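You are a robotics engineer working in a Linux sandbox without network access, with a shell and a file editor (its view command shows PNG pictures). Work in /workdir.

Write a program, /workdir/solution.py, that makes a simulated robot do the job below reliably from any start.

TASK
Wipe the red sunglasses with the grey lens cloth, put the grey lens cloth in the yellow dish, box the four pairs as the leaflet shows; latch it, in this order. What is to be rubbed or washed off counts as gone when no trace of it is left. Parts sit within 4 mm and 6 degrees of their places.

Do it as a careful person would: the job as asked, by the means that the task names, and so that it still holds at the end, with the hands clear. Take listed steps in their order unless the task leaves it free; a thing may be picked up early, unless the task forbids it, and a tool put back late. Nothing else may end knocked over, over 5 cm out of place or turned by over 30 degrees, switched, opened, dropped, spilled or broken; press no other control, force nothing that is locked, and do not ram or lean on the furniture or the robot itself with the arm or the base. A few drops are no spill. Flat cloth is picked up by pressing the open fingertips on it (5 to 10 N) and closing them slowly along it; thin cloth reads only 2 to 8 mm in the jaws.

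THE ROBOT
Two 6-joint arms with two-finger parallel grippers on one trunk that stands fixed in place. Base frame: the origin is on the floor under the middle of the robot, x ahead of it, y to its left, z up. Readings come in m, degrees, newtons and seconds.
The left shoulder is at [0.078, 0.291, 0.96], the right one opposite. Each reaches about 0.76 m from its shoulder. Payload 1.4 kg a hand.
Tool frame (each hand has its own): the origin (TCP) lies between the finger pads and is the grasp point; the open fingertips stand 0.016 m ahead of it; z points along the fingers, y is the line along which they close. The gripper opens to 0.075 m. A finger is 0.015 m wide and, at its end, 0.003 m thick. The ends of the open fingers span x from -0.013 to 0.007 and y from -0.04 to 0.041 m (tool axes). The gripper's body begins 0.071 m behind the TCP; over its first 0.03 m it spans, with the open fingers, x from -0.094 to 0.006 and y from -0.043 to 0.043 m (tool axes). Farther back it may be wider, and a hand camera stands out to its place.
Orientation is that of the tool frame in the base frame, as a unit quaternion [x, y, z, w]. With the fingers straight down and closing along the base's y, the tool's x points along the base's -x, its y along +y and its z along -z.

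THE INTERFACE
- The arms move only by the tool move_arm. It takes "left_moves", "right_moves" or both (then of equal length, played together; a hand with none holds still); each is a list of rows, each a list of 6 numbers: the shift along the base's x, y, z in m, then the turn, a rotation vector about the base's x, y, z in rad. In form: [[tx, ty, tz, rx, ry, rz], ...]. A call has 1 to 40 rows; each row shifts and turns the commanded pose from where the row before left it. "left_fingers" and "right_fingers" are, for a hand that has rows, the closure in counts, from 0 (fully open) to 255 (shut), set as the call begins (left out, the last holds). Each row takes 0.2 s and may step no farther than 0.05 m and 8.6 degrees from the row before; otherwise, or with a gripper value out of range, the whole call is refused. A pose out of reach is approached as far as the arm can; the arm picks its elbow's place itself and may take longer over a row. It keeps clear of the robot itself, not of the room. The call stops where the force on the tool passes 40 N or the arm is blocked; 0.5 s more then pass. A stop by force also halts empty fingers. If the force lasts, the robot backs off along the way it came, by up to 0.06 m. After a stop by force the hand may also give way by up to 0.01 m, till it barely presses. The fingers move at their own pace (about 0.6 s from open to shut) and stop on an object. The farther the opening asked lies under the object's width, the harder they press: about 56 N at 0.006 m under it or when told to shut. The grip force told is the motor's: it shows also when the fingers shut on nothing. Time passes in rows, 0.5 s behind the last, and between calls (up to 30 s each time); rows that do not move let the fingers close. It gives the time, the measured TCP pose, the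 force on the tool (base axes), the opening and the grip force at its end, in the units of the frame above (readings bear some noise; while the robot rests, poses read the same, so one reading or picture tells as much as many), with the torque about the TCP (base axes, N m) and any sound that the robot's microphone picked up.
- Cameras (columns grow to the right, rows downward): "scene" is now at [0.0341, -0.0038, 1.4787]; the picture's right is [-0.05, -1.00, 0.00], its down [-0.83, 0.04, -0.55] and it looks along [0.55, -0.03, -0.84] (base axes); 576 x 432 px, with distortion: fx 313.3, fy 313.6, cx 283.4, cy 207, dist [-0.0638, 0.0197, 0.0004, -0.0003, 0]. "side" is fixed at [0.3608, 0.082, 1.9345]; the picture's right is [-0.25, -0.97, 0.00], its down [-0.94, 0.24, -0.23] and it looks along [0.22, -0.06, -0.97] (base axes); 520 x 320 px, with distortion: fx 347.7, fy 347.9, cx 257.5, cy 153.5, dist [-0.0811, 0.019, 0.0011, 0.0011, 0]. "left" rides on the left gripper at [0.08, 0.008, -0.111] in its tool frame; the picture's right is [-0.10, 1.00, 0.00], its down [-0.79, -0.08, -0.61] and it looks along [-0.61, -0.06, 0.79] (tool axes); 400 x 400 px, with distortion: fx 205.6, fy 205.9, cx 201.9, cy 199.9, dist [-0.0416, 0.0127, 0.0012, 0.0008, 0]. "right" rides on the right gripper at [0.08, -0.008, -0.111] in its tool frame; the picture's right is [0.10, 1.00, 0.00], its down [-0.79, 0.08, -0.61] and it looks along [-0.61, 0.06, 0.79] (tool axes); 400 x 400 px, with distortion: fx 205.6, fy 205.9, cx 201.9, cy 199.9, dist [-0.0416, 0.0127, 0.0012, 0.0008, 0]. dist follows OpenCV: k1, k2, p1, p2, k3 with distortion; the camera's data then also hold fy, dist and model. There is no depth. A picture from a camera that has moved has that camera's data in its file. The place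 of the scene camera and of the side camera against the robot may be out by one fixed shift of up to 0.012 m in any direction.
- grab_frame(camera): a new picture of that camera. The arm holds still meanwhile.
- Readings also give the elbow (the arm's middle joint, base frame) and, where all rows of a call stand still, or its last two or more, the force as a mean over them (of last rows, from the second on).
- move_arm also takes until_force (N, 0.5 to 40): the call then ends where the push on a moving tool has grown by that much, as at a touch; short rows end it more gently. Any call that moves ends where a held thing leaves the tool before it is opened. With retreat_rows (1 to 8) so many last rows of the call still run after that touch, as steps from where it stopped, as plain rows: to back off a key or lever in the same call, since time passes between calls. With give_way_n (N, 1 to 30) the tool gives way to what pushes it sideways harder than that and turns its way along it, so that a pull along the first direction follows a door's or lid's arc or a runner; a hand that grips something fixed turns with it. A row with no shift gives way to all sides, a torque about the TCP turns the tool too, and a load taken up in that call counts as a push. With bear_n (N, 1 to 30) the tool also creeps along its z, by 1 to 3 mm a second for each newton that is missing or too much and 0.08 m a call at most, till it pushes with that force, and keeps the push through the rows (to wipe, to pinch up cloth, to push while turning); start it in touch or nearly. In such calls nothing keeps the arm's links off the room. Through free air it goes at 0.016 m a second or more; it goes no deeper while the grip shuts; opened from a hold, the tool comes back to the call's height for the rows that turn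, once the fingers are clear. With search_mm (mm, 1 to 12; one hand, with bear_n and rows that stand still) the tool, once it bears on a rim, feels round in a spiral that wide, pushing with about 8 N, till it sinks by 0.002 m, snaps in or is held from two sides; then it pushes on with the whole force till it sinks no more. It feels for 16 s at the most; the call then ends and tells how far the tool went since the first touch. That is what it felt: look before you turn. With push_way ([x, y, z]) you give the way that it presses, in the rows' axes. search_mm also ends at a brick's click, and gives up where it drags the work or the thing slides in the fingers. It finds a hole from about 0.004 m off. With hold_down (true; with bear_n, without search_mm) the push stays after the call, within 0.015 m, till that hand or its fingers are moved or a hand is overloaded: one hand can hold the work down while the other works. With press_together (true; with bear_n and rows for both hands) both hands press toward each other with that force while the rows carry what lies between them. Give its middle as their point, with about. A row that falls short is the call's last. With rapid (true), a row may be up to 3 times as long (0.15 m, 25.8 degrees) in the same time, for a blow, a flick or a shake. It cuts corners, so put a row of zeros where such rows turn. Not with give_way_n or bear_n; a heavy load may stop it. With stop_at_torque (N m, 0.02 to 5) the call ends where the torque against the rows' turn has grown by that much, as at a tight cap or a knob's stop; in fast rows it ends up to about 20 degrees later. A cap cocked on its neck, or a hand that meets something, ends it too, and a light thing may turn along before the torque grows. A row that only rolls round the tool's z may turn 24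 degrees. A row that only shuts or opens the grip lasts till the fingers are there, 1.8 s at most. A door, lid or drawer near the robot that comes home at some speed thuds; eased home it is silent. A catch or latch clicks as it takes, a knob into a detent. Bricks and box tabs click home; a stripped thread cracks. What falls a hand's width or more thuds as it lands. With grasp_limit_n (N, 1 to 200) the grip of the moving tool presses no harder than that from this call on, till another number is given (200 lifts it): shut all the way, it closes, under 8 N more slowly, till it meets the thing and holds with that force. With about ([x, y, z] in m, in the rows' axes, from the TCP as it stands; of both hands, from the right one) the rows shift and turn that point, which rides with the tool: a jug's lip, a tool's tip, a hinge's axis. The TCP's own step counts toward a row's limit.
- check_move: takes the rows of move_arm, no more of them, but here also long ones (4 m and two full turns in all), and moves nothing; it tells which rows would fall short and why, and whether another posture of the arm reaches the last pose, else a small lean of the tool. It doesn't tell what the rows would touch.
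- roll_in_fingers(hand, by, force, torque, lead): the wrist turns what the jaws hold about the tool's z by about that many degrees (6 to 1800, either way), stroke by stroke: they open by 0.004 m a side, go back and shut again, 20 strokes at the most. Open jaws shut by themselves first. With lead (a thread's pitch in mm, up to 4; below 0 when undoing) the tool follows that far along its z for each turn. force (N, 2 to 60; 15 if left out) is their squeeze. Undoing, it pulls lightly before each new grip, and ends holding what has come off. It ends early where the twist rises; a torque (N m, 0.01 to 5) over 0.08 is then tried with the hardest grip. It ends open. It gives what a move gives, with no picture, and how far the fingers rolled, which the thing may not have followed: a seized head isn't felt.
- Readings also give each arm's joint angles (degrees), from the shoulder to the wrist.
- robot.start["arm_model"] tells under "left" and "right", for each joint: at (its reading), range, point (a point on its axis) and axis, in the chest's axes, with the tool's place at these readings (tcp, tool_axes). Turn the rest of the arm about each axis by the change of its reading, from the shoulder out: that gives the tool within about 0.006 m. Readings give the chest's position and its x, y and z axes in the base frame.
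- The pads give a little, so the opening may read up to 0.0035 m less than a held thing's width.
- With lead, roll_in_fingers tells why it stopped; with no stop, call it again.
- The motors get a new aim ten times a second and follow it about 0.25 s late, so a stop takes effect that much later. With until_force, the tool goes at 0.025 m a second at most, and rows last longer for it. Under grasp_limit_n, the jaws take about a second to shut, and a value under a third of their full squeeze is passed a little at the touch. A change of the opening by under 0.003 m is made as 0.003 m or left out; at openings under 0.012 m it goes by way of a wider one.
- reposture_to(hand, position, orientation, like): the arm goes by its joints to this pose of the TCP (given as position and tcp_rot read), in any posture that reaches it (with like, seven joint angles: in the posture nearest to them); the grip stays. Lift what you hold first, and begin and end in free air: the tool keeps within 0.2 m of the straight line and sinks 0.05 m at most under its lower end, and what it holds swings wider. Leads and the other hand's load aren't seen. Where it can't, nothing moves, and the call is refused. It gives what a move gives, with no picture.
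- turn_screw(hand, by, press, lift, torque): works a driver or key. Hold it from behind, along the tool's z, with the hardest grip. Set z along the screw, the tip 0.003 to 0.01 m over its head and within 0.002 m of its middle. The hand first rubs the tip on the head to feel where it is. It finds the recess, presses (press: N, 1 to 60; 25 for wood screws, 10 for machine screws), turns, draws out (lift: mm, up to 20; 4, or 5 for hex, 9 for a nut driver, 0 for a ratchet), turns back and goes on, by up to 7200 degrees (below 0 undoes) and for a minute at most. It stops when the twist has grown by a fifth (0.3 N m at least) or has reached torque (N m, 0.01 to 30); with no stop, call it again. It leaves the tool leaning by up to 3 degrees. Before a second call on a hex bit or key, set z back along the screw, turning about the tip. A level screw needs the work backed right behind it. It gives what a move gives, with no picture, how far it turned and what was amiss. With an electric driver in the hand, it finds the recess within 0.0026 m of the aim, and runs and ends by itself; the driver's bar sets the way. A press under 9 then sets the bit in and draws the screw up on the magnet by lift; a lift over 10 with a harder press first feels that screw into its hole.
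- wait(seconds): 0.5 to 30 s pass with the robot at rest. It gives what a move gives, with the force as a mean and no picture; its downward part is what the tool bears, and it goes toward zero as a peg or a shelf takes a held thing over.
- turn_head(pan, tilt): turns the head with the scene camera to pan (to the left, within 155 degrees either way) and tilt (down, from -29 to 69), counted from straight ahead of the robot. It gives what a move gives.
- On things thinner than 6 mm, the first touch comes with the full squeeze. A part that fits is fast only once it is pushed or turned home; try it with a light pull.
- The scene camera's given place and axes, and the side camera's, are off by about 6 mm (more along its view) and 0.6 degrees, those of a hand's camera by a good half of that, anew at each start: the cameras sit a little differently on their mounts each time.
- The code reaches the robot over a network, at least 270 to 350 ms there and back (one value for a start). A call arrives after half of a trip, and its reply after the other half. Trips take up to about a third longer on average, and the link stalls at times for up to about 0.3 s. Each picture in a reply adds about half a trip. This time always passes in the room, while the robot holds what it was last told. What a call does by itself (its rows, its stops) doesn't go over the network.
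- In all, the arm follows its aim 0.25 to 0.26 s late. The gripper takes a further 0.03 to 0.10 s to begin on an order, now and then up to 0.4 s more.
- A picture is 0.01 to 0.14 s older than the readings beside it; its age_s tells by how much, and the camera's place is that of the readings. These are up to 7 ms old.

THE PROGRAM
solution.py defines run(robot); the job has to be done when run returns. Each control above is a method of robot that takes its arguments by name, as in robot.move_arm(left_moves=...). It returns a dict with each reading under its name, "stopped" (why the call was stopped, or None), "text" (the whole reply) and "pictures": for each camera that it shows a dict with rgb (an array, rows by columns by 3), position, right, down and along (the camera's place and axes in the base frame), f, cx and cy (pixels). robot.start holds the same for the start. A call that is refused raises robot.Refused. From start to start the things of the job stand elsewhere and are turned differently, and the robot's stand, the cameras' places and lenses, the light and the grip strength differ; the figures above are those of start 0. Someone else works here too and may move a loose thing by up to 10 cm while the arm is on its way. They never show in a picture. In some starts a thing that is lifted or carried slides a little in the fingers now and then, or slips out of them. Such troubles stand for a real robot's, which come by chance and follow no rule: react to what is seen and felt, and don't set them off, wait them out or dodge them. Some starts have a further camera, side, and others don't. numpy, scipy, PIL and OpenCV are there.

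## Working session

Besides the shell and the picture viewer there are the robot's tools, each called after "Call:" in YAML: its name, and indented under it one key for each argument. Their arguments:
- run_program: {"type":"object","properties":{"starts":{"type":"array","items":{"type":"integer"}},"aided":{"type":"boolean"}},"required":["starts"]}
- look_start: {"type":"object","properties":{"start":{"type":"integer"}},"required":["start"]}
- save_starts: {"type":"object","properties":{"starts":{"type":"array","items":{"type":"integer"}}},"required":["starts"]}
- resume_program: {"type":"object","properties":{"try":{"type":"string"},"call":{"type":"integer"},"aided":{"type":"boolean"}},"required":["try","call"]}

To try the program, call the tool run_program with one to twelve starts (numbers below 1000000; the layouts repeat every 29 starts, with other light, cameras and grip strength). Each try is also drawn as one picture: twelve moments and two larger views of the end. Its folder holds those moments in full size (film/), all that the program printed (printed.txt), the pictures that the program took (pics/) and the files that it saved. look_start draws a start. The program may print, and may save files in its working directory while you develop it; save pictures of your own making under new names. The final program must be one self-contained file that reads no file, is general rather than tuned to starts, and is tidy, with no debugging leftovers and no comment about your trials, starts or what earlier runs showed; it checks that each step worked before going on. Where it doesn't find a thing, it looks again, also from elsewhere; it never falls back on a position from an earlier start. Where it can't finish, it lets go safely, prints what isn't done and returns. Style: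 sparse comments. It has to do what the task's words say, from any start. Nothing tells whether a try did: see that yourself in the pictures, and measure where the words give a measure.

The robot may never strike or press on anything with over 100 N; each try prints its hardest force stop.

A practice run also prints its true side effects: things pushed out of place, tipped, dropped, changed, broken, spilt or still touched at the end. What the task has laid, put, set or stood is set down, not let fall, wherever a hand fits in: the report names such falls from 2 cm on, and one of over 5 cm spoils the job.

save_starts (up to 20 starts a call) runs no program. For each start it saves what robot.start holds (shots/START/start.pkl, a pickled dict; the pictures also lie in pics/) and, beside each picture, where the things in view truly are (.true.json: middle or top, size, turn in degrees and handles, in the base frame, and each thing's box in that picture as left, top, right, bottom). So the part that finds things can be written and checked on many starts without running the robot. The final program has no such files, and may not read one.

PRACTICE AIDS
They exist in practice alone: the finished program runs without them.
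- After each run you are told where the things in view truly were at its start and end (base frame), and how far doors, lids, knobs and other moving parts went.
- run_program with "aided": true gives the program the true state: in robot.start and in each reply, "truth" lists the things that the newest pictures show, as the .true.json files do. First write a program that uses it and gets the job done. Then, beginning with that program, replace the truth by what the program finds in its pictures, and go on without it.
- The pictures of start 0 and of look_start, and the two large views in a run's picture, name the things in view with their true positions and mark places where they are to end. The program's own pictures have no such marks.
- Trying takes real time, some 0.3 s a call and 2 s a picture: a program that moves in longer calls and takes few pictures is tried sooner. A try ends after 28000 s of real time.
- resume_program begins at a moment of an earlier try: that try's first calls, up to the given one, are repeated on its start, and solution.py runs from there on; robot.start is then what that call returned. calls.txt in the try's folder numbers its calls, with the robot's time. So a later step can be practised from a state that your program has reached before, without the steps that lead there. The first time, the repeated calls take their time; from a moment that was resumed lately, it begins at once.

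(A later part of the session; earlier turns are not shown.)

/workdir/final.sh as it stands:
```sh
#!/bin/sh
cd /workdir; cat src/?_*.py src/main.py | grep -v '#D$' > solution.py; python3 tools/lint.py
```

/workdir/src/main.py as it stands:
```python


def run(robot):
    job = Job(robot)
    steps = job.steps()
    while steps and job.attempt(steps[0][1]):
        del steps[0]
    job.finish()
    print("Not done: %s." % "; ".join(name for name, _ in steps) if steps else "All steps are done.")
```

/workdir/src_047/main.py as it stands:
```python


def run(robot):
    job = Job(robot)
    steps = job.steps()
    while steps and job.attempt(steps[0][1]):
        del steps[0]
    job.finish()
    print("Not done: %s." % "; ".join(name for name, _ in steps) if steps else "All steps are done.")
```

Call:
run_program:
  starts: [40,41,42,43,1004,20005,300006,999997]
  aided: true

```text
start 40: the program ran to its end; ended at 561 s after 251 calls; force stops 0; side effects: none; picture: runs/052_start40/film.png
truly, at the start (base frame, m): red sunglasses middle [0.376, 0.195, 0.776], turned -90.0 degrees; dish top [0.636, 0.219, 0.754], turned -90.0 degrees; green sunglasses middle [0.376, -0.195, 0.776], turned -90.0 degrees; orange sunglasses middle [0.373, 0.365, 0.775], turned -90.0 degrees; white sunglasses middle [0.376, -0.37, 0.776], turned -90.0 degrees; sunglasses box middle [0.437, 0.0, 0.769], turned -90.0 degrees; padded display board middle [0.437, 0.0, 0.751], turned -90.0 degrees; red sunglasses right temple middle [0.465, 0.27, 0.775], turned to 0.0 degrees (shut 88.0, open 0.0); green sunglasses right temple middle [0.465, -0.12, 0.776], turned to 0.0 degrees (shut 88.0, open 0.0); orange sunglasses left temple middle [0.46, 0.301,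 0.776], turned to 0.0 degrees (shut 84.0, open 0.0); red sunglasses left temple middle [0.465, 0.12, 0.775], turned to 0.0 degrees (shut 84.0, open 0.0); brass clasp middle [0.58, 0.0, 0.991], turned to 90.0 degrees (shut 0.0, open 90.0); sunglasses box lid middle [0.573, 0.0, 0.877], turned to 100.0 degrees (shut 0.0, open 100.0); orange sunglasses right temple middle [0.46, 0.429, 0.776], turned to 0.0 degrees (shut 88.0, open 0.0); green sunglasses left temple middle [0.465, -0.27, 0.776], turned to 0.0 degrees (shut 84.0, open 0.0); white sunglasses right temple middle [0.465, -0.295, 0.775], turned to 0.0 degrees (shut 88.0, open 0.0)
truly, at the end (base frame, m): red sunglasses middle [0.361, 0.002, 0.782], turned -91.0 degrees; dish top [0.636, 0.219, 0.754], turned -90.0 degrees; green sunglasses middle [0.496, 0.0, 0.782], turned -91.0 degrees; orange sunglasses middle [0.45, 0.0, 0.781], turned -92.0 degrees; white sunglasses middle [0.407, 0.0, 0.782], turned -91.0 degrees; red sunglasses left temple middle [0.375, 0.006, 0.781], turned to 83.5 degrees (shut 84.0, open 0.0); red sunglasses right temple middle [0.368, -0.004, 0.781], turned to 88.5 degrees (shut 88.0, open 0.0); white sunglasses left temple middle [0.422, 0.005, 0.781], turned to 83.5 degrees (shut 84.0, open 0.0); white sunglasses right temple middle [0.414, -0.006, 0.781], turned to 88.5 degrees (shut 88.0, open 0.0); orange sunglasses left temple middle [0.463, 0.016, 0.782], turned to 83.3 degrees (shut 84.0, open 0.0); spray cap middle [0.675, -0.259, 0.848], turned -110.0 degrees; orange sunglasses right temple middle [0.455, -0.017, 0.782], turned to 88.5 degrees (shut 88.0, open 0.0); yellow dish middle [0.636, 0.219, 0.759], turned -90.0 degrees; sunglasses box middle [0.436, 0.0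, 0.769], turned -90.0 degrees; spray pump middle [0.675, -0.259, 0.799], turned -110.0 degrees; padded display board middle [0.437, 0.0, 0.751], turned -90.0 degrees
truly, parts that move: red sunglasses right temple turns from 88 (shut) to 0 (open) degrees: 0 at the start, 0 to 88.5 on the way, 88.5 at the end; green sunglasses right temple turns from 88 (shut) to 0 (open) degrees: 0 at the start, 0 to 88.5 on the way, 88.5 at the end; orange sunglasses left temple turns from 84 (shut) to 0 (open) degrees: 0 at the start, 0 to 83.5 on the way, 83.3 at the end; red sunglasses left temple turns from 84 (shut) to 0 (open) degrees: 0 at the start, 0 to 83.5 on the way, 83.5 at the end; brass clasp turns from 0 (shut) to 90 (open) degrees: 90 at the start, 90 to 90 on the way, 90 at the end; sunglasses box lid turns from 0 (shut) to 100 (open) degrees: 100 at the start, 100 to 100 on the way, 100 at the end; orange sunglasses right temple turns from 88 (shut) to 0 (open) degrees: 0 at the start, 0 to 88.5 on the way, 88.5 at the end; green sunglasses left temple turns from 84 (shut) to 0 (open) degrees: 0 at the start, 0 to 83.5 on the way, 83.5 at the end

start 41: the program ran to its end; ended at 520 s after 225 calls; force stops 0; side effects: none; picture: runs/052_start41/film.png
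truly, at the start (base frame, m): red sunglasses middle [0.376, 0.245, 0.776], turned -90.0 degrees; dish top [0.636, 0.269, 0.754], turned -90.0 degrees; green sunglasses middle [0.376, -0.145, 0.776], turned -90.0 degrees; orange sunglasses middle [0.373, 0.415, 0.775], turned -90.0 degrees; white sunglasses middle [0.376, -0.32, 0.776], turned -90.0 degrees; red sunglasses right temple middle [0.465, 0.32, 0.775], turned to 0.0 degrees (shut 88.0, open 0.0); orange sunglasses left temple middle [0.46, 0.351, 0.776], turned to 0.0 degrees (shut 84.0, open 0.0); green sunglasses right temple middle [0.465, -0.07, 0.776], turned to 0.0 degrees (shut 88.0, open 0.0); red sunglasses left temple middle [0.465, 0.17, 0.775], turned to 0.0 degrees (shut 84.0, open 0.0); sunglasses box middle [0.437, 0.05, 0.769], turned -90.0 degrees; padded display board middle [0.437, 0.05, 0.751], turned -90.0 degrees; green sunglasses left temple middle [0.465, -0.22, 0.776], turned to 0.0 degrees (shut 84.0, open 0.0); orange sunglasses right temple middle [0.46, 0.479, 0.776], turned to 0.0 degrees (shut 88.0, open 0.0); brass clasp middle [0.58, 0.05, 0.991], turned to 90.0 degrees (shut 0.0, open 90.0); sunglasses box lid middle [0.573, 0.05, 0.877], turned to 100.0 degrees (shut 0.0, open 100.0); white sunglasses right temple middle [0.465, -0.245, 0.775], turned to 0.0 degrees (shut 88.0, open 0.0)
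truly, at the end (base frame, m): red sunglasses middle [0.361, 0.05, 0.782], turned -91.0 degrees; dish top [0.636, 0.269, 0.754], turned -90.0 degrees; green sunglasses middle [0.376, -0.145, 0.776], turned -90.0 degrees; orange sunglasses middle [0.452, 0.05, 0.781], turned -89.0 degrees; white sunglasses middle [0.376, -0.32, 0.776], turned -90.0 degrees; white sunglasses left temple middle [0.465, -0.395, 0.775], turned to 0.0 degrees (shut 84.0, open 0.0); white sunglasses right temple middle [0.465, -0.245, 0.775], turned to 0.0 degrees (shut 88.0, open 0.0); green sunglasses left temple middle [0.465, -0.22, 0.776], turned to 0.0 degrees (shut 84.0, open 0.0); red sunglasses left temple middle [0.376, 0.055, 0.781], turned to 83.5 degrees (shut 84.0, open 0.0); red sunglasses right temple middle [0.369, 0.045, 0.781], turned to 88.5 degrees (shut 88.0, open 0.0); orange sunglasses left temple middle [0.465, 0.066, 0.782], turned to 83.3 degrees (shut 84.0, open 0.0); green sunglasses right temple middle [0.465, -0.07, 0.776], turned to 0.0 degrees (shut 88.0, open 0.0); sunglasses box middle [0.437, 0.05, 0.769], turned -90.0 degrees; padded display board middle [0.437, 0.05, 0.751], turned -90.0 degrees; orange sunglasses right temple middle [0.458, 0.033, 0.782], turned to 88.5 degrees (shut 88.0, open 0.0); yellow dish middle [0.636, 0.269, 0.759], turned -90.0 degrees
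truly, parts that move: red sunglasses right temple turns from 88 (shut) to 0 (open) degrees: 0 at the start, 0 to 88.5 on the way, 88.5 at the end; orange sunglasses left temple turns from 84 (shut) to 0 (open) degrees: 0 at the start, 0 to 83.5 on the way, 83.3 at the end; green sunglasses right temple turns from 88 (shut) to 0 (open) degrees: 0 at the start, 0 to 0 on the way, 0 at the end; red sunglasses left temple turns from 84 (shut) to 0 (open) degrees: 0 at the start, 0 to 83.5 on the way, 83.5 at the end; green sunglasses left temple turns from 84 (shut) to 0 (open) degrees: 0 at the start, 0 to 0 on the way, 0 at the end; orange sunglasses right temple turns from 88 (shut) to 0 (open) degrees: 0 at the start, 0 to 88.5 on the way, 88.5 at the end; brass clasp turns from 0 (shut) to 90 (open) degrees: 90 at the start, 90 to 90 on the way, 90 at the end; sunglasses box lid turns from 0 (shut) to 100 (open) degrees: 100 at the start, 100 to 100 on the way, 100 at the end

start 42: the program ran to its end; ended at 646 s after 269 calls; force stops 0; side effects: none; picture: runs/052_start42/film.png
truly, at the start (base frame, m): red sunglasses middle [0.426, 0.195, 0.776], turned -90.0 degrees; dish top [0.686, 0.219, 0.754], turned -90.0 degrees; green sunglasses middle [0.426, -0.195, 0.776], turned -90.0 degrees; orange sunglasses middle [0.423, 0.365, 0.775], turned -90.0 degrees; white sunglasses middle [0.426, -0.37, 0.776], turned -90.0 degrees; red sunglasses right temple middle [0.515, 0.27, 0.775], turned to 0.0 degrees (shut 88.0, open 0.0); orange sunglasses left temple middle [0.51, 0.301, 0.776], turned to 0.0 degrees (shut 84.0, open 0.0); red sunglasses left temple middle [0.515, 0.12, 0.775], turned to 0.0 degrees (shut 84.0, open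 0.0); white sunglasses left temple middle [0.515, -0.445, 0.775], turned to 0.0 degrees (shut 84.0, open 0.0); orange sunglasses right temple middle [0.51, 0.429, 0.776], turned to 0.0 degrees (shut 88.0, open 0.0); white sunglasses right temple middle [0.515, -0.295, 0.775], turned to 0.0 degrees (shut 88.0, open 0.0); green sunglasses left temple middle [0.515, -0.27, 0.776], turned to 0.0 degrees (shut 84.0, open 0.0); sunglasses box middle [0.487, 0.0, 0.769], turned -90.0 degrees; padded display board middle [0.487, 0.0, 0.751], turned -90.0 degrees; brass clasp middle [0.63, 0.0, 0.991], turned to 90.0 degrees (shut 0.0, open 90.0); sunglasses box lid middle [0.623, 0.0, 0.877], turned to 100.0 degrees (shut 0.0, open 100.0)
truly, at the end (base frame, m): red sunglasses middle [0.412, 0.0, 0.782], turned -90.0 degrees; dish top [0.686, 0.219, 0.754], turned -90.0 degrees; green sunglasses middle [0.549, 0.0, 0.782], turned -90.0 degrees; white sunglasses middle [0.459, 0.002, 0.782], turned -92.0 degrees; brass clasp middle [0.388, 0.0, 0.778], turned to 1.1 degrees (shut 0.0, open 90.0); sunglasses box lid middle [0.487, 0.0, 0.807], turned to -0.0 degrees (shut 0.0, open 100.0)
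truly, parts that move: red sunglasses right temple turns from 88 (shut) to 0 (open) degrees: 0 at the start, 0 to 88.5 on the way, 88.5 at the end; orange sunglasses left temple turns from 84 (shut) to 0 (open) degrees: 0 at the start, 0 to 83.5 on the way, 83.3 at the end; red sunglasses left temple turns from 84 (shut) to 0 (open) degrees: 0 at the start, 0 to 83.5 on the way, 83.5 at the end; white sunglasses left temple turns from 84 (shut) to 0 (open) degrees: 0 at the start, 0 to 83.5 on the way, 83.5 at the end; orange sunglasses right temple turns from 88 (shut) to 0 (open) degrees: 0 at the start, 0 to 88.5 on the way, 88.5 at the end; white sunglasses right temple turns from 88 (shut) to 0 (open) degrees: 0 at the start, 0 to 88.5 on the way, 88.5 at the end; green sunglasses left temple turns from 84 (shut) to 0 (open) degrees: 0 at the start, 0 to 83.5 on the way, 83.5 at the end; brass clasp turns from 0 (shut) to 90 (open) degrees: 90 at the start, 1.1 to 90 on the way, 1.1 at the end
Setback: the box doesn't show as it should
Setback: the box doesn't show as it should

start 43: the program ran to its end; ended at 578 s after 255 calls; force stops 0; side effects: none; picture: runs/052_start43/film.png
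truly, at the start (base frame, m): red sunglasses middle [0.426, 0.145, 0.776], turned -90.0 degrees; dish top [0.686, 0.169, 0.754], turned -90.0 degrees; green sunglasses middle [0.426, -0.245, 0.776], turned -90.0 degrees; orange sunglasses middle [0.423, 0.315, 0.775], turned -90.0 degrees; white sunglasses middle [0.426, -0.42, 0.776], turned -90.0 degrees; sunglasses box middle [0.487, -0.05, 0.769], turned -90.0 degrees; padded display board middle [0.487, -0.05, 0.751], turned -90.0 degrees; green sunglasses right temple middle [0.515, -0.17, 0.776], turned to 0.0 degrees (shut 88.0, open 0.0); brass clasp middle [0.63, -0.05, 0.991], turned to 90.0 degrees (shut 0.0, open 90.0); sunglasses box lid middle [0.623, -0.05, 0.877], turned to 100.0 degrees (shut 0.0, open 100.0); red sunglasses left temple middle [0.515, 0.07, 0.775], turned to 0.0 degrees (shut 84.0, open 0.0); green sunglasses left temple middle [0.515, -0.32, 0.776], turned to 0.0 degrees (shut 84.0, open 0.0); white sunglasses right temple middle [0.515, -0.345, 0.775], turned to 0.0 degrees (shut 88.0, open 0.0); red sunglasses right temple middle [0.515, 0.22, 0.775], turned to 0.0 degrees (shut 88.0, open 0.0); orange sunglasses left temple middle [0.51, 0.251, 0.776], turned to 0.0 degrees (shut 84.0, open 0.0); orange sunglasses right temple middle [0.51, 0.379, 0.776], turned to 0.0 degrees (shut 88.0, open 0.0)
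truly, at the end (base frame, m): red sunglasses middle [0.426, 0.145, 0.776], turned -90.0 degrees; dish top [0.686, 0.169, 0.754], turned -90.0 degrees; green sunglasses middle [0.548, -0.048, 0.782], turned -91.0 degrees; orange sunglasses middle [0.503, -0.049, 0.781], turned -90.0 degrees; white sunglasses middle [0.458, -0.049, 0.782], turned -90.0 degrees; red sunglasses right temple middle [0.515, 0.22, 0.775], turned to 0.0 degrees (shut 88.0, open 0.0); white sunglasses right temple middle [0.466, -0.055, 0.781], turned to 88.5 degrees (shut 88.0, open 0.0); white sunglasses left temple middle [0.473, -0.044, 0.781], turned to 83.5 degrees (shut 84.0, open 0.0); sunglasses box middle [0.487, -0.05, 0.769], turned -90.0 degrees; red sunglasses left temple middle [0.515, 0.07, 0.775], turned to 0.0 degrees (shut 84.0, open 0.0); padded display board middle [0.487, -0.05, 0.751], turned -90.0 degrees; orange sunglasses left temple middle [0.515, -0.033, 0.782], turned to 83.3 degrees (shut 84.0, open 0.0); green sunglasses right temple middle [0.556, -0.054, 0.782], turned to 88.5 degrees (shut 88.0, open 0.0)
truly, parts that move: green sunglasses right temple turns from 88 (shut) to 0 (open) degrees: 0 at the start, 0 to 88.5 on the way, 88.5 at the end; brass clasp turns from 0 (shut) to 90 (open) degrees: 90 at the start, 90 to 90 on the way, 90 at the end; sunglasses box lid turns from 0 (shut) to 100 (open) degrees: 100 at the start, 100 to 100 on the way, 100 at the end; red sunglasses left temple turns from 84 (shut) to 0 (open) degrees: 0 at the start, 0 to 0 on the way, 0 at the end; green sunglasses left temple turns from 84 (shut) to 0 (open) degrees: 0 at the start, 0 to 83.5 on the way, 83.5 at the end; white sunglasses right temple turns from 88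 (shut) to 0 (open) degrees: 0 at the start, 0 to 88.5 on the way, 88.5 at the end; red sunglasses right temple turns from 88 (shut) to 0 (open) degrees: 0 at the start, 0 to 0 on the way, 0 at the end; orange sunglasses left temple turns from 84 (shut) to 0 (open) degrees: 0 at the start, 0 to 83.5 on the way, 83.3 at the end
Setback: fake stop
Setback: fake stop
Setback: the white pair has been moved

start 1004: the program ran to its end; ended at 730 s after 312 calls; force stops 0; side effects: none; picture: runs/052_start1004/film.png
truly, at the start (base frame, m): red sunglasses middle [0.426, 0.195, 0.776], turned -90.0 degrees; dish top [0.686, 0.219, 0.754], turned -90.0 degrees; green sunglasses middle [0.426, -0.195, 0.776], turned -90.0 degrees; orange sunglasses middle [0.423, 0.365, 0.775], turned -90.0 degrees; white sunglasses middle [0.426, -0.37, 0.776], turned -90.0 degrees; red sunglasses right temple middle [0.515, 0.27, 0.775], turned to 0.0 degrees (shut 88.0, open 0.0); orange sunglasses left temple middle [0.51, 0.301, 0.776], turned to 0.0 degrees (shut 84.0, open 0.0); sunglasses box middle [0.487, 0.0, 0.769], turned -90.0 degrees; padded display board middle [0.487, 0.0, 0.751], turned -90.0 degrees; red sunglasses left temple middle [0.515, 0.12, 0.775], turned to 0.0 degrees (shut 84.0, open 0.0); green sunglasses right temple middle [0.515, -0.12, 0.776], turned to 0.0 degrees (shut 88.0, open 0.0); orange sunglasses right temple middle [0.51, 0.429, 0.776], turned to 0.0 degrees (shut 88.0, open 0.0); brass clasp middle [0.63, 0.0, 0.991], turned to 90.0 degrees (shut 0.0, open 90.0); sunglasses box lid middle [0.623, 0.0, 0.877], turned to 100.0 degrees (shut 0.0, open 100.0); green sunglasses left temple middle [0.515, -0.27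, 0.776], turned to 0.0 degrees (shut 84.0, open 0.0); white sunglasses right temple middle [0.515, -0.295, 0.775], turned to 0.0 degrees (shut 88.0, open 0.0)
truly, at the end (base frame, m): red sunglasses middle [0.411, 0.0, 0.782], turned -89.0 degrees; dish top [0.686, 0.219, 0.754], turned -90.0 degrees; green sunglasses middle [0.548, -0.001, 0.782], turned -89.0 degrees; white sunglasses middle [0.458, 0.0, 0.782], turned -90.0 degrees; brass clasp middle [0.388, 0.0, 0.778], turned to 0.3 degrees (shut 0.0, open 90.0); sunglasses box lid middle [0.487, 0.0, 0.807], turned to -0.0 degrees (shut 0.0, open 100.0); white sunglasses left temple middle [0.473, 0.005, 0.781], turned to 83.5 degrees (shut 84.0, open 0.0)
truly, parts that move: red sunglasses right temple turns from 88 (shut) to 0 (open) degrees: 0 at the start, 0 to 88.5 on the way, 88.5 at the end; orange sunglasses left temple turns from 84 (shut) to 0 (open) degrees: 0 at the start, 0 to 83.5 on the way, 83.3 at the end; red sunglasses left temple turns from 84 (shut) to 0 (open) degrees: 0 at the start, 0 to 83.5 on the way, 83.5 at the end; green sunglasses right temple turns from 88 (shut) to 0 (open) degrees: 0 at the start, 0 to 88.5 on the way, 88.5 at the end; orange sunglasses right temple turns from 88 (shut) to 0 (open) degrees: 0 at the start, 0 to 88.5 on the way, 88.5 at the end; brass clasp turns from 0 (shut) to 90 (open) degrees: 90 at the start, 0.3 to 90 on the way, 0.3 at the end; sunglasses box lid turns from 0 (shut) to 100 (open) degrees: 100 at the start, -0 to 100 on the way, -0 at the end; green sunglasses left temple turns from 84 (shut) to 0 (open) degrees: 0 at the start, 0 to 83.5 on the way, 83.5 at the end

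start 20005: the program ran to its end; ended at 1214 s after 573 calls; force stops 0; side effects: none; picture: runs/052_start20005/film.png
truly, at the start (base frame, m): red sunglasses middle [0.426, 0.195, 0.776], turned -90.0 degrees; dish top [0.686, 0.219, 0.754], turned -90.0 degrees; green sunglasses middle [0.426, -0.195, 0.776], turned -90.0 degrees; orange sunglasses middle [0.423, 0.365, 0.775], turned -90.0 degrees; white sunglasses middle [0.426, -0.37, 0.776], turned -90.0 degrees; red sunglasses left temple middle [0.515, 0.12, 0.775], turned to 0.0 degrees (shut 84.0, open 0.0); sunglasses box middle [0.487, 0.0, 0.769], turned -90.0 degrees; padded display board middle [0.487, 0.0, 0.751], turned -90.0 degrees; red sunglasses right temple middle [0.515, 0.27, 0.775], turned to 0.0 degrees (shut 88.0, open 0.0); green sunglasses right temple middle [0.515, -0.12, 0.776], turned to 0.0 degrees (shut 88.0, open 0.0); orange sunglasses left temple middle [0.51, 0.301, 0.776], turned to 0.0 degrees (shut 84.0, open 0.0); brass clasp middle [0.63, 0.0, 0.991], turned to 90.0 degrees (shut 0.0, open 90.0); sunglasses box lid middle [0.623, 0.0, 0.877], turned to 100.0 degrees (shut 0.0, open 100.0); green sunglasses left temple middle [0.515, -0.27, 0.776], turned to 0.0 degrees (shut 84.0, open 0.0); orange sunglasses right temple middle [0.51, 0.429, 0.776], turned to 0.0 degrees (shut 88.0, open 0.0); white sunglasses right temple middle [0.515, -0.295, 0.775], turned to 0.0 degrees (shut 88.0, open 0.0)
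truly, at the end (base frame, m): red sunglasses middle [0.411, 0.001, 0.782], turned -90.0 degrees; dish top [0.686, 0.219, 0.754], turned -90.0 degrees; green sunglasses middle [0.55, 0.0, 0.782], turned -89.0 degrees; orange sunglasses middle [0.5, 0.0, 0.781], turned -90.0 degrees; white sunglasses middle [0.456, 0.0, 0.782], turned -91.0 degrees; brass clasp middle [0.387, 0.0, 0.778], turned to -0.0 degrees (shut 0.0, open 90.0); white sunglasses left temple middle [0.471, 0.005, 0.781], turned to 83.5 degrees (shut 84.0, open 0.0); sunglasses box lid middle [0.486, 0.0, 0.807], turned to -0.0 degrees (shut 0.0, open 100.0)
truly, parts that move: red sunglasses left temple turns from 84 (shut) to 0 (open) degrees: 0 at the start, 0 to 83.5 on the way, 83.5 at the end; red sunglasses right temple turns from 88 (shut) to 0 (open) degrees: 0 at the start, 0 to 88.5 on the way, 88.5 at the end; green sunglasses right temple turns from 88 (shut) to 0 (open) degrees: 0 at the start, 0 to 88.5 on the way, 88 at the end; orange sunglasses left temple turns from 84 (shut) to 0 (open) degrees: 0 at the start, 0 to 83.5 on the way, 83.3 at the end; brass clasp turns from 0 (shut) to 90 (open) degrees: 90 at the start, -0 to 90 on the way, -0 at the end; sunglasses box lid turns from 0 (shut) to 100 (open) degrees: 100 at the start, -0 to 100 on the way, -0 at the end; green sunglasses left temple turns from 84 (shut) to 0 (open) degrees: 0 at the start, 0 to 83.5 on the way, 83.5 at the end; orange sunglasses right temple turns from 88 (shut) to 0 (open) degrees: 0 at the start, 0 to 88.5 on the way, 88.5 at the end
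Setback: the right hand can't reach [ 0.33 -0.04  1.15]
Setback: the green pair doesn't go down into its slot

start 300006: the program ran to its end; ended at 734 s after 318 calls; force stops 0; side effects: none; picture: runs/052_start300006/film.png
truly, at the start (base frame, m): red sunglasses middle [0.426, 0.195, 0.776], turned -90.0 degrees; dish top [0.686, 0.219, 0.754], turned -90.0 degrees; green sunglasses middle [0.426, -0.195, 0.776], turned -90.0 degrees; orange sunglasses middle [0.423, 0.365, 0.775], turned -90.0 degrees; white sunglasses middle [0.426, -0.37, 0.776], turned -90.0 degrees; red sunglasses left temple middle [0.515, 0.12, 0.775], turned to 0.0 degrees (shut 84.0, open 0.0); red sunglasses right temple middle [0.515, 0.27, 0.775], turned to 0.0 degrees (shut 88.0, open 0.0); orange sunglasses left temple middle [0.51, 0.301, 0.776], turned to 0.0 degrees (shut 84.0, open 0.0); sunglasses box middle [0.487, 0.0, 0.769], turned -90.0 degrees; padded display board middle [0.487, 0.0, 0.751], turned -90.0 degrees; green sunglasses right temple middle [0.515, -0.12, 0.776], turned to 0.0 degrees (shut 88.0, open 0.0); brass clasp middle [0.63, 0.0, 0.991], turned to 90.0 degrees (shut 0.0, open 90.0); orange sunglasses right temple middle [0.51, 0.429, 0.776], turned to 0.0 degrees (shut 88.0, open 0.0); sunglasses box lid middle [0.623, 0.0, 0.877], turned to 100.0 degrees (shut 0.0, open 100.0); green sunglasses left temple middle [0.515, -0.27, 0.776], turned to 0.0 degrees (shut 84.0, open 0.0); white sunglasses right temple middle [0.515, -0.295, 0.775], turned to 0.0 degrees (shut 88.0, open 0.0)
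truly, at the end (base frame, m): red sunglasses middle [0.41, 0.0, 0.782], turned -90.0 degrees; dish top [0.686, 0.219, 0.754], turned -90.0 degrees; green sunglasses middle [0.548, -0.002, 0.782], turned -90.0 degrees; orange sunglasses middle [0.501, 0.0, 0.781], turned -90.0 degrees; white sunglasses middle [0.457, 0.002, 0.782], turned -91.0 degrees; brass clasp middle [0.387, 0.0, 0.778], turned to 0.0 degrees (shut 0.0, open 90.0); red sunglasses left temple middle [0.425, 0.005, 0.781], turned to 83.5 degrees (shut 84.0, open 0.0); red sunglasses right temple middle [0.417, -0.005, 0.781], turned to 88.5 degrees (shut 88.0, open 0.0); white sunglasses left temple middle [0.472, 0.007, 0.781], turned to 83.5 degrees (shut 84.0, open 0.0); white sunglasses right temple middle [0.465, -0.004, 0.781], turned to 88.5 degrees (shut 88.0, open 0.0); sunglasses box lid middle [0.486, 0.0, 0.807], turned to -0.0 degrees (shut 0.0, open 100.0)
truly, parts that move: red sunglasses left temple turns from 84 (shut) to 0 (open) degrees: 0 at the start, 0 to 83.5 on the way, 83.5 at the end; red sunglasses right temple turns from 88 (shut) to 0 (open) degrees: 0 at the start, 0 to 88.5 on the way, 88.5 at the end; orange sunglasses left temple turns from 84 (shut) to 0 (open) degrees: 0 at the start, 0 to 83.5 on the way, 83.3 at the end; green sunglasses right temple turns from 88 (shut) to 0 (open) degrees: 0 at the start, 0 to 88.5 on the way, 88.5 at the end; brass clasp turns from 0 (shut) to 90 (open) degrees: 90 at the start, -0 to 90 on the way, 0 at the end; orange sunglasses right temple turns from 88 (shut) to 0 (open) degrees: 0 at the start, 0 to 88.5 on the way, 88.5 at the end; sunglasses box lid turns from 0 (shut) to 100 (open) degrees: 100 at the start, -0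 to 100 on the way, -0 at the end; green sunglasses left temple turns from 84 (shut) to 0 (open) degrees: 0 at the start, 0 to 83.5 on the way, 83.5 at the end

start 999997: the program ran to its end; ended at 712 s after 309 calls; force stops 0; side effects: none; picture: runs/052_start999997/film.png
truly, at the start (base frame, m): red sunglasses middle [0.376, 0.245, 0.776], turned -90.0 degrees; dish top [0.636, 0.269, 0.754], turned -90.0 degrees; green sunglasses middle [0.376, -0.145, 0.776], turned -90.0 degrees; orange sunglasses middle [0.373, 0.415, 0.775], turned -90.0 degrees; white sunglasses middle [0.376, -0.32, 0.776], turned -90.0 degrees; red sunglasses right temple middle [0.465, 0.32, 0.775], turned to 0.0 degrees (shut 88.0, open 0.0); orange sunglasses left temple middle [0.46, 0.351, 0.776], turned to 0.0 degrees (shut 84.0, open 0.0); red sunglasses left temple middle [0.465, 0.17, 0.775], turned to 0.0 degrees (shut 84.0, open 0.0); sunglasses box middle [0.437, 0.05, 0.769], turned -90.0 degrees; padded display board middle [0.437, 0.05, 0.751], turned -90.0 degrees; orange sunglasses right temple middle [0.46, 0.479, 0.776], turned to 0.0 degrees (shut 88.0, open 0.0); green sunglasses right temple middle [0.465, -0.07, 0.776], turned to 0.0 degrees (shut 88.0, open 0.0); brass clasp middle [0.58, 0.05, 0.991], turned to 90.0 degrees (shut 0.0, open 90.0); sunglasses box lid middle [0.573, 0.05, 0.877], turned to 100.0 degrees (shut 0.0, open 100.0); green sunglasses left temple middle [0.465, -0.22, 0.776], turned to 0.0 degrees (shut 84.0, open 0.0); yellow dish middle [0.636, 0.269, 0.759], turned -90.0 degrees
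truly, at the end (base frame, m): red sunglasses middle [0.362, 0.051, 0.782], turned -90.0 degrees; dish top [0.636, 0.269, 0.754], turned -90.0 degrees; green sunglasses middle [0.499, 0.049, 0.782], turned -91.0 degrees; white sunglasses middle [0.408, 0.049, 0.782], turned -90.0 degrees; brass clasp middle [0.338, 0.05, 0.778], turned to 0.0 degrees (shut 0.0, open 90.0); red sunglasses left temple middle [0.377, 0.056, 0.781], turned to 83.5 degrees (shut 84.0, open 0.0); sunglasses box lid middle [0.437, 0.05, 0.807], turned to -0.0 degrees (shut 0.0, open 100.0); white sunglasses left temple middle [0.423, 0.054, 0.781], turned to 83.5 degrees (shut 84.0, open 0.0); white sunglasses right temple middle [0.415, 0.044, 0.781], turned to 88.5 degrees (shut 88.0, open 0.0); sunglasses box middle [0.437, 0.05, 0.769], turned -90.0 degrees; padded display board middle [0.437, 0.05, 0.751], turned -90.0 degrees; yellow dish middle [0.636, 0.269, 0.759], turned -90.0 degrees; spray cap middle [0.675, -0.209, 0.848], turned -110.0 degrees
truly, parts that move: red sunglasses right temple turns from 88 (shut) to 0 (open) degrees: 0 at the start, 0 to 88.5 on the way, 88.5 at the end; orange sunglasses left temple turns from 84 (shut) to 0 (open) degrees: 0 at the start, 0 to 83.5 on the way, 83.3 at the end; red sunglasses left temple turns from 84 (shut) to 0 (open) degrees: 0 at the start, 0 to 83.5 on the way, 83.5 at the end; orange sunglasses right temple turns from 88 (shut) to 0 (open) degrees: 0 at the start, 0 to 88.5 on the way, 88.5 at the end; green sunglasses right temple turns from 88 (shut) to 0 (open) degrees: 0 at the start, 0 to 88.5 on the way, 88.5 at the end; brass clasp turns from 0 (shut) to 90 (open) degrees: 90 at the start, -0 to 90 on the way,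 0 at the end; sunglasses box lid turns from 0 (shut) to 100 (open) degrees: 100 at the start, -0 to 100 on the way, -0 at the end; green sunglasses left temple turns from 84 (shut) to 0 (open) degrees: 0 at the start, 0 to 83.5 on the way, 83.5 at the end
```

```bash
cd /workdir && ./final.sh; grep -n "SETBACK\|== state\|   off\|^down\|TRIES\|DOUBT\|mount\|resync" runs/052_start20005/out.txt | cut -c1-220; for s in 40 41 42 43 1004 300006 999997; do echo $s; grep "SETBACK\|   off\|TRIES\|resync\|^grasp [0-9]" runs/052_start$s/out.txt | cut -c1-200; done
```

```text
undefined set() lines 1482 longest 142
2:mount 102 [  76.2    9.1 -107.3]
10:mount 103 [  81.3  -10.9 -111.1]
16:== state step1 call 24
41:59 inspect 162/0.88 TRIES 2 red rel box [-170.6  -11.   248.4] [-41.3  63.8  59. ] folds [-1. -0.] | TRUE(0) [-160.   12.  257.] yaw 67.0 tilt 74 folds [-0.0, 0.1]
48:SETBACK 91 the right hand can't reach [ 0.33 -0.04  1.15] ['line 1202, in wipe', 'line 270, in go', 'line 266, in plan']
83:== state step2 call 169
91:== state step3 call 187
114:== state folded_green call 212
131:down [-0.   0.3  0.9] TRUE(0) [57.  0. 30.] yaw 0.0 tilt 11 folds [83.5, 88.5] [-0.9 -0.2 -0.2]
139:   off [-6.2 -1.7  1.5] [  0.2 -24.9  -0.1]
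169:down [ 0.4 -0.4  2.7] TRUE(0) [59. -2. 29.] yaw 0.0 tilt 30 folds [83.5, 88.5] [-0.4 -0.   0.5]
177:   off [-4.9 -2.7  1.9] [  0.2 -41.   -0.1]
213:down [0.4 1.  4.6] TRUE(0) [58.  3. 31.] yaw 0.0 tilt 16 folds [83.5, 88.5] [-0.9 -1.4  0.3]
224:down [1.1 0.7 5.4] TRUE(0) [59.  2. 31.] yaw 0.0 tilt 16 folds [83.5, 88.5] [-1.3 -1.2  0.4]
231:down [6.2 3.7 6.4] TRUE(0) [64.  5. 31.] yaw 0.0 tilt 16 folds [83.5, 88.5] [-1.2 -1.4  0.4]
232:SETBACK 311 the green pair doesn't go down into its slot ['line 1399, in box_pair', 'line 1383, in reseat', 'line 1307, in stow', 'line 1330, in set_down']
257:== state folded_green call 345
278:down [0.9 0.5 2.9] TRUE(0) [59.  2. 31.] yaw 0.0 tilt 13 folds [83.5, 88.5] [-0.9 -1.6 -0.6]
289:   off [2.9 1.5 0.7] [ 0.1 -0.9 -0.4]
294:380 scene 62/0.35 box 62/168 surprise [ 1.2  1.8 -0.9] [-0.1 -0.1  1.6] box [0.495  0.0008 0.7543 0.0082] DOUBT 0.012 True
331:down [0.2 0.8 1.7] TRUE(0) [59.  0. 31.] yaw 1.0 tilt 13 folds [83.5, 87.9] [-0.9 -1.4  0.5]
347:   off [ 2.8 -0.2  0.8] [ 0.1 -0.9  0.5]
348:== state step4 call 428
370:== state folded_orange call 452
382:down [-0.3  0.   0.5] TRUE(0) [12. -1. 29.] yaw 0.0 tilt 4 folds [83.4, 88.5] [ 1.5 -0.6  0.5]
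388:   off [-0.6 -0.4  0.5] [-0.1 -0.6  0.3]
389:== state step5 call 469
410:== state folded_white call 492
425:down [ 0.1 -0.1 -0.1] TRUE(0) [-30.   0.  30.] yaw -1.0 tilt 1 folds [83.5, 88.5] [-0.8 -0.6 -0.5]
431:   off [-0.5 -0.   0.5] [ 0.1  0.1 -1.1]
432:== state step6 call 511
454:== state folded_red call 535
466:down [0.1 0.6 0.1] TRUE(0) [-76.   1.  30.] yaw 0.0 tilt 2 folds [83.5, 88.5] [ 1.3 -0.5  0.2]
472:   off [0.3 0.9 0.8] [0.  0.1 0.3]
473:== state step7 call 552
477:== state step8 call 561
483:== state step9 call 569
40
13 spot 2/0.33 TRIES 2 green rel box [68.2 77.1 -3.1] [ -4.8   4.4 -39.4] folds [0. 0.] | TRUE(0) [ -61. -195.   23.] yaw 0.0 tilt 0 folds [0.0, 0.0]
grasp 30 [0. 0. 0.]
   off [-1.   0.3  0.3] [ 0.1 -0.3 -0.8]
grasp 24 [0. 0. 0.]
95 near 40/0.26 TRIES 2 white rel box [ -61.1 -360.8   -0.8] [ 2.9 -5.  -2.8] folds [3. 0.] | TRUE(0) [ -46. -277.   23.] yaw -22.0 tilt 0 folds [0.0, 0.0]
grasp 30 [0. 0. 0.]
   off [ 0.5 -0.1  0.5] [ 0.   0.1 -1.1]
grasp 24 [0. 0. 0.]
   off [-0.4 -0.1  0.1] [-0.1  0.5 -1.6]
grasp 30 [0. 0. 0.]
grasp 30 [0. 0. 0.]
   off [-0.1  1.7  0.7] [-0.1  0.2 -0.8]
41
13 spot 3/0.23 TRIES 2 green rel box [69.2 72.6 -3.7] [ -6.    5.5 -38.7] folds [0. 0.] | TRUE(0) [ -61. -195.   23.] yaw 0.0 tilt 0 folds [0.0, 0.0]
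grasp 12 [0. 0. 0.]
   off [1.1 0.  0.4] [-0.2 -0.1  0.2]
grasp 30 [0. 0. 0.]
93 near 27/0.17 TRIES 2 red rel box [-47.  231.9   2.6] [ 8.  -4.8 24.8] folds [10. -5.] | TRUE(0) [-57. 245.  23.] yaw 20.0 tilt 0 folds [0.0, 0.0]
grasp 30 [0. 0. 0.]
grasp 30 [0. 0. 0.]
   off [-0.4  0.1  0.9] [ 0.   0.  -0.9]
42
grasp 30 [0. 0. 0.]
   off [1.  0.3 0.4] [ 0.1 -0.7 -0.5]
grasp 30 [0. 0. 0.]
   off [0.6 0.3 0.4] [-0.1 -0.2 -1.9]
grasp 24 [0. 0. 0.]
SETBACK 142 the box doesn't show as it should ['line 1391, in box_pair', 'line 1303, in stow', 'line 951, in look_at_box']
grasp 24 [0. 0. 0.]
   off [1.6 1.5 0.7] [ 0.1  0.  -1.6]
grasp 30 [0. 0. 0.]
   off [0.9 0.2 0.3] [0.1 0.5 0. ]
SETBACK 241 the box doesn't show as it should ['line 1417, in shut_lid', 'line 951, in look_at_box']
43
13 spot 2/0.25 TRIES 2 green rel box [72.7 77.8 -3.4] [ -5.5   4.7 -34.5] folds [0. 0.] | TRUE(0) [ -61. -195.   23.] yaw 0.0 tilt 0 folds [0.0, 0.0]
13 spot 7/0.30 TRIES 2 white rel box [ 77.6 115.   -0.6] [  8.6  -0.2 -37.4] folds [0. 0.] | TRUE(0) [ -61. -370.   23.] yaw 0.0 tilt 0 folds [0.0, 0.0]
grasp 30 [0. 0. 0.]
SETBACK 54 fake stop ['line 1391, in box_pair', 'line 1307, in stow', 'line 1609, in f', 'line 1618, in stop']
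resync left [[-0.53 -0.19  0.29 -0.57  0.23 -0.41]
resync right [[-0.03  0.82 -0.74 -0.7   0.9  -0.03]
grasp 30 [0. 0. 0.]
   off [0.3 1.7 0.3] [ 0.  -0.4 -0.9]
grasp 30 [0. 0. 0.]
SETBACK 125 fake stop ['line 1389, in box_pair', 'line 1609, in f', 'line 1618, in stop']
resync right [[-0.2  -0.14 -0.28  0.2  -0.21 -0.07]
resync left [[ 0.   -1.49 -1.87  1.22 -0.97 -0.08]
grasp 30 [0. 0. 0.]
   off [1.3 0.8 0.5] [-0.1 -0.6 -0.5]
grasp 30 [0. 0. 0.]
197 last 47/0.34 TRIES 2 white rel box [ -69.5 -333.6   -3. ] [-8.  12.3 -4.9] folds [ 0. -1.] | TRUE(0) [ -61. -370.   23.] yaw 0.0 tilt 0 folds [0.0, 0.0]
SETBACK 197 the white pair has been moved ['line 1388, in box_pair', 'line 1609, in f', 'line 1079, in take']
207 near 67/0.37 TRIES 2 white rel box [ -58.  -350.6    4.4] [-7.9 -1.9 -5.3] folds [ 4. -1.] | TRUE(0) [ -61. -370.   23.] yaw 0.0 tilt 0 folds [0.0, 0.0]
grasp 18 [0. 0. 0.]
   off [1.5 0.8 0.7] [ 0.1 -0.2 -0.1]
1004
13 spot 2/0.22 TRIES 2 green rel box [70.3 76.5 -3.6] [ -5.8   5.3 -39. ] folds [0. 0.] | TRUE(0) [ -61. -195.   23.] yaw 0.0 tilt 0 folds [0.0, 0.0]
13 spot 1/0.08 TRIES 2 white rel box [ 70.4 101.2  -0.9] [ -1.8   1.1 -34.1] folds [0. 0.] | TRUE(0) [ -61. -370.   23.] yaw 0.0 tilt 0 folds [0.0, 0.0]
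grasp 30 [0. 0. 0.]
grasp 30 [0. 0. 0.]
   off [-0.4 -1.4  0.7] [ 0.  -0.6  0.3]
grasp 30 [0. 0. 0.]
   off [-0.6 -0.4  0.5] [-0.1 -0.2 -0.2]
grasp 24 [0. 0. 0.]
   off [ 1.2 -0.6  0.6] [-0.  -0.   0.3]
grasp 30 [0. 0. 0.]
   off [-0.1  0.4  0.5] [0.  0.1 1. ]
300006
13 spot 3/0.27 TRIES 2 green rel box [70.1 78.5 -1.7] [ -2.6   2.2 -32.1] folds [0. 0.] | TRUE(0) [ -61. -195.   23.] yaw 0.0 tilt 0 folds [0.0, 0.0]
grasp 30 [0. 0. 0.]
grasp 30 [0. 0. 0.]
   off [ 0.3 -1.9  0.4] [ 0.  -0.7 -0.9]
grasp 30 [0. 0. 0.]
   off [ 0.5 -0.1  0.6] [-0.1 -0.1 -0.2]
grasp 30 [0. 0. 0.]
   off [0.6 1.7 0.7] [ 0.1 -0.2 -1.1]
grasp 30 [0. 0. 0.]
   off [-1.   0.5  0.7] [ 0.1 -0.2 -0.3]
999997
13 spot 1/0.17 TRIES 2 green rel box [74.7 78.5 -1.3] [ -2.    1.5 -25.5] folds [0. 0.] | TRUE(0) [ -61. -195.   23.] yaw 0.0 tilt 0 folds [0.0, 0.0]
grasp 30 [0. 0. 0.]
91 held 63/0.80 TRIES 2 red rel box [-61.8 195.6  60. ] [-0.7 -1.9 -0.1] folds [ 0. -1.] | TRUE(0) [-63. 195.  83.] yaw 0.0 tilt 2 folds [0.0, 0.2]
grasp 30 [0. 0. 0.]
   off [ 0.6 -1.6  0.4] [ 0.1 -0.1 -1.5]
grasp 18 [0. 0. 0.]
   off [-0.2 -0.1  0.4] [-0.1  0.4 -0.6]
grasp 30 [0. 0. 0.]
   off [ 0.4 -1.1  0.8] [ 0.  -0.2 -0.1]
grasp 30 [0. 0. 0.]
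   off [0.4 0.8 0.5] [-0.1  0.3 -0.3]
```

```bash
cd /workdir && sed -n '1,50p' runs/052_start20005/out.txt | cut -c1-200
```

```text
box scan [ 0.494 -0.002  0.75   0.   ] 0.13566148
mount 102 [  76.2    9.1 -107.3]
9 scene 239/0.91 box 203/226 surprise [ 4.6 -2.3 -0.1] [ 1.2 -1.7 -0.3] box [ 0.493  -0.0003  0.7532 -0.0003]
11 scene 232/0.98 box 196/197 surprise [ 1.7  1.3 -1.1] [0.4 0.  0.3] box [ 0.4931 -0.0003  0.7529  0.0001]
13 scene 178/0.95 box 126/132 surprise [-0.5 -0.5  2.7] [-0.6 -0.   0. ] box [0.4915 0.0005 0.7572 0.0022]
13 spot 0/0.00 green rel box [75.  94.7  0. ] [  0.    0.  -36.6] folds [0. 0.] | TRUE(0) [ -61. -195.   23.] yaw 0.0 tilt 0 folds [0.0, 0.0]
13 spot 177/0.88 orange rel box [-64.  365.4   0.1] [0.  0.  0.1] folds [-1. -0.] | TRUE(0) [-64. 365.  22.] yaw 0.0 tilt 0 folds [0.0, 0.0]
13 spot 0/0.00 white rel box [ 63.1 106.7   0. ] [  0.    0.  -28.6] folds [0. 0.] | TRUE(0) [ -61. -370.   23.] yaw 0.0 tilt 0 folds [0.0, 0.0]
13 spot 154/0.82 red rel box [-60.8 194.3  -0. ] [0.  0.1 0.1] folds [1. 0.] | TRUE(0) [-61. 195.  23.] yaw 0.0 tilt 0 folds [0.0, 0.0]
mount 103 [  81.3  -10.9 -111.1]
19 scene 240/0.89 box 205/234 surprise [4.9 7.1 9.6] [ 1.9 -2.9 -0.6] box [0.4941 0.0017 0.7593 0.0077]
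21 scene 228/0.95 box 192/199 surprise [-0.5 -0.7 -1.7] [-0.1  0.1 -0.1] box [0.4944 0.0021 0.7587 0.0079]
23 scene 169/0.97 box 114/119 surprise [ 1.1 -0.2  1.2] [ 0.2 -0.4 -0.3] box [0.4939 0.0023 0.7592 0.0061]
23 spot 150/0.77 green rel box [ -60.9 -194.5   -0. ] [-0.   0.  -0.1] folds [0. 0.] | TRUE(0) [ -61. -195.   23.] yaw 0.0 tilt 0 folds [0.0, 0.0]
23 spot 195/0.97 white rel box [ -61.  -370.2    0.1] [-0.   0.  -0.1] folds [-0. -0.] | TRUE(0) [ -61. -370.   23.] yaw 0.0 tilt 0 folds [0.0, 0.0]
== state step1 call 24
      creep [ 0.   -0.26  0.    0.   -1.4   0.  ] [-0.19 -0.06 -0.72  0.   -0.2  -0.01] [ 3.6 -1.   3.3  0.7 -0.6  0.5]
      creep [ 0.    0.33  0.    0.69 -0.51  0.  ] [ 0.02 -0.35  0.58 -0.53 -0.17  0.  ] [ 0.5  0.6  0.8  1.  -0.1  0.9]
pinch [ 0.7076 -0.163   0.7683] [3.4 0.7 7. ] mm [ 0.8 -1.7  0.3] deg [-2.  -0.9 10.6]
   width 0.0013
36 scene 178/0.99 box 138/140 surprise [ 0.6 -0.  -1.1] [-0.1 -0.  -0.3] box [0.4947 0.0024 0.7587 0.004 ]
36 near 118/0.91 red rel box [-60.9 195.1  -0.1] [0.  0.  0.1] folds [ 0. -0.] | TRUE(0) [-61. 195.  23.] yaw 0.0 tilt 0 folds [0.0, 0.0]
grasp 30 [0. 0. 0.]
38 scene 38/0.86 box 0/0 surprise [-1.6  0.  -1. ] [-0.1  0.2 -0.2] box [0.4947 0.0022 0.7578 0.0043]
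38 last 108/0.78 red rel box [-61.1 196.5   0.5] [0.1 0.1 0.2] folds [ 1. -1.] | TRUE(0) [-61. 195.  23.] yaw 0.0 tilt 0 folds [0.0, 0.0]
      creep [ 0.    2.32 -0.   -1.49  0.41  0.  ] [ 0.   -0.16  0.01 -0.26  0.21  0.  ] [ 1.6  0.3  0.6  0.6  0.4 -0.1]
      creep [ 0.    3.41 -0.   -1.81 -0.26 -0.6 ] [ 0.03 -0.11  0.   -0.43 -0.15 -0.1 ] [ 2.2 -1.1  0.6  0.5  0.9 -0.6]
      creep [0.   0.   0.   0.41 0.21 0.  ] [ 0.    0.   -0.01  0.6   0.26  0.  ] [-2.1  0.9 -0.2  0.9  1.7 -0.6]
      creep [ 0.    0.    0.   -0.55 -0.24  0.  ] [ 0.01  0.    0.   -0.21  0.16  0.01] [ 1.1  0.2  0.1  0.8  1.1 -0.6]
grasp err [1.4 0.1 0.7] mm [ 1.1  1.5 -0.8] deg
width 0.0031
45 scene 44/1.00 box 0/0 surprise [-0.1 -0.1  0.3] [-0.  -0.   0.1] box [0.4947 0.0022 0.758  0.0043]
45 held 70/0.86 red rel box [-59.4 196.5  60.8] [ 0.4 -2.3 -0.4] folds [ 0. -1.] | TRUE(0) [-60. 195.  85.] yaw 0.0 tilt 2 folds [0.0, 0.0]
   in hand change [ 0.  -0.3  0.5] mm [-0.4 -0.5 -0.2] deg
49 inspect 139/0.78 red rel box [-159.8   -5.4  218.4] [-37.   62.8  66.3] folds [ 0. -0.] | TRUE(0) [-149.   17.  228.] yaw 71.0 tilt 68 folds [-0.0, 0.0]
     [ 0.1 -4.8  1.4] mm [ 0.1 -0.1  1.2] deg
rub 1 [-5.3 27.2 12.1] [-3.7  0.6 -6.6] mm [0.8 1.2 0.3] deg 0.0013 0.0031
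54 inspect 137/0.77 red rel box [-162.    -5.2  212.1] [-35.8  62.   67.2] folds [ 0. -1.] | TRUE(0) [-152.   17.  223.] yaw 72.0 tilt 67 folds [-0.0, 0.0]
     [ 0.5 -0.1 -0.9] mm [ 0.8 -0.5 -0.2] deg
rub -1 [ -5.  -35.6   7.6] [ 2.7  0.9 -3. ] mm [0.9 0.2 1.2] deg 0.0013 0.0031
59 inspect 162/0.88 TRIES 2 red rel box [-170.6  -11.   248.4] [-41.3  63.8  59. ] folds [-1. -0.] | TRUE(0) [-160.   12.  257.] yaw 67.0 tilt 74 folds [-0.0, 0.1]
     [-12.3  -3.7  25.3] mm [-5.6 -1.1 -3.4] deg
rub 1 [ 0.3 10.6  0.5] [-21.3   1.7  -9.6] mm [ 1.4  7.7 -2.5] deg 0.0013 0.0031
64 inspect 138/0.74 red rel box [-193.1  -15.2  272.3] [-40.7  69.6  50.5] folds [-1.  0.] | TRUE(0) [-178.    7.  280.] yaw 59.0 tilt 78 folds [0.0, 0.1]
     [10.9 -6.4 19.5] mm [-4.1 -4.5 -0.7] deg
rub -1 [  3.9 -59.8   8.3] [ 20.5   0.6 -24.8] mm [5.3 2.8 8.2] deg 0.0013 0.0031
smudges 88.32407569885254 [np.int64(0), np.int64(0)]
SETBACK 91 the right hand can't reach [ 0.33 -0.04  1.15] ['line 1202, in wipe', 'line 270, in go', 'line 266, in plan']
96 scene 44/1.00 box 0/0 surprise [-0.5  0.1 -0.3] [ 0.1  0.2 -0. ] box [0.4946 0.0022 0.7579 0.0046]
96 held 67/0.82 red rel box [-59.4 199.   59.8] [1.8 0.  0.3] folds [ 0. -1.] | TRUE(0) [-59. 197.  83.] yaw 0.0 tilt 2 folds [0.0, 0.1]
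```

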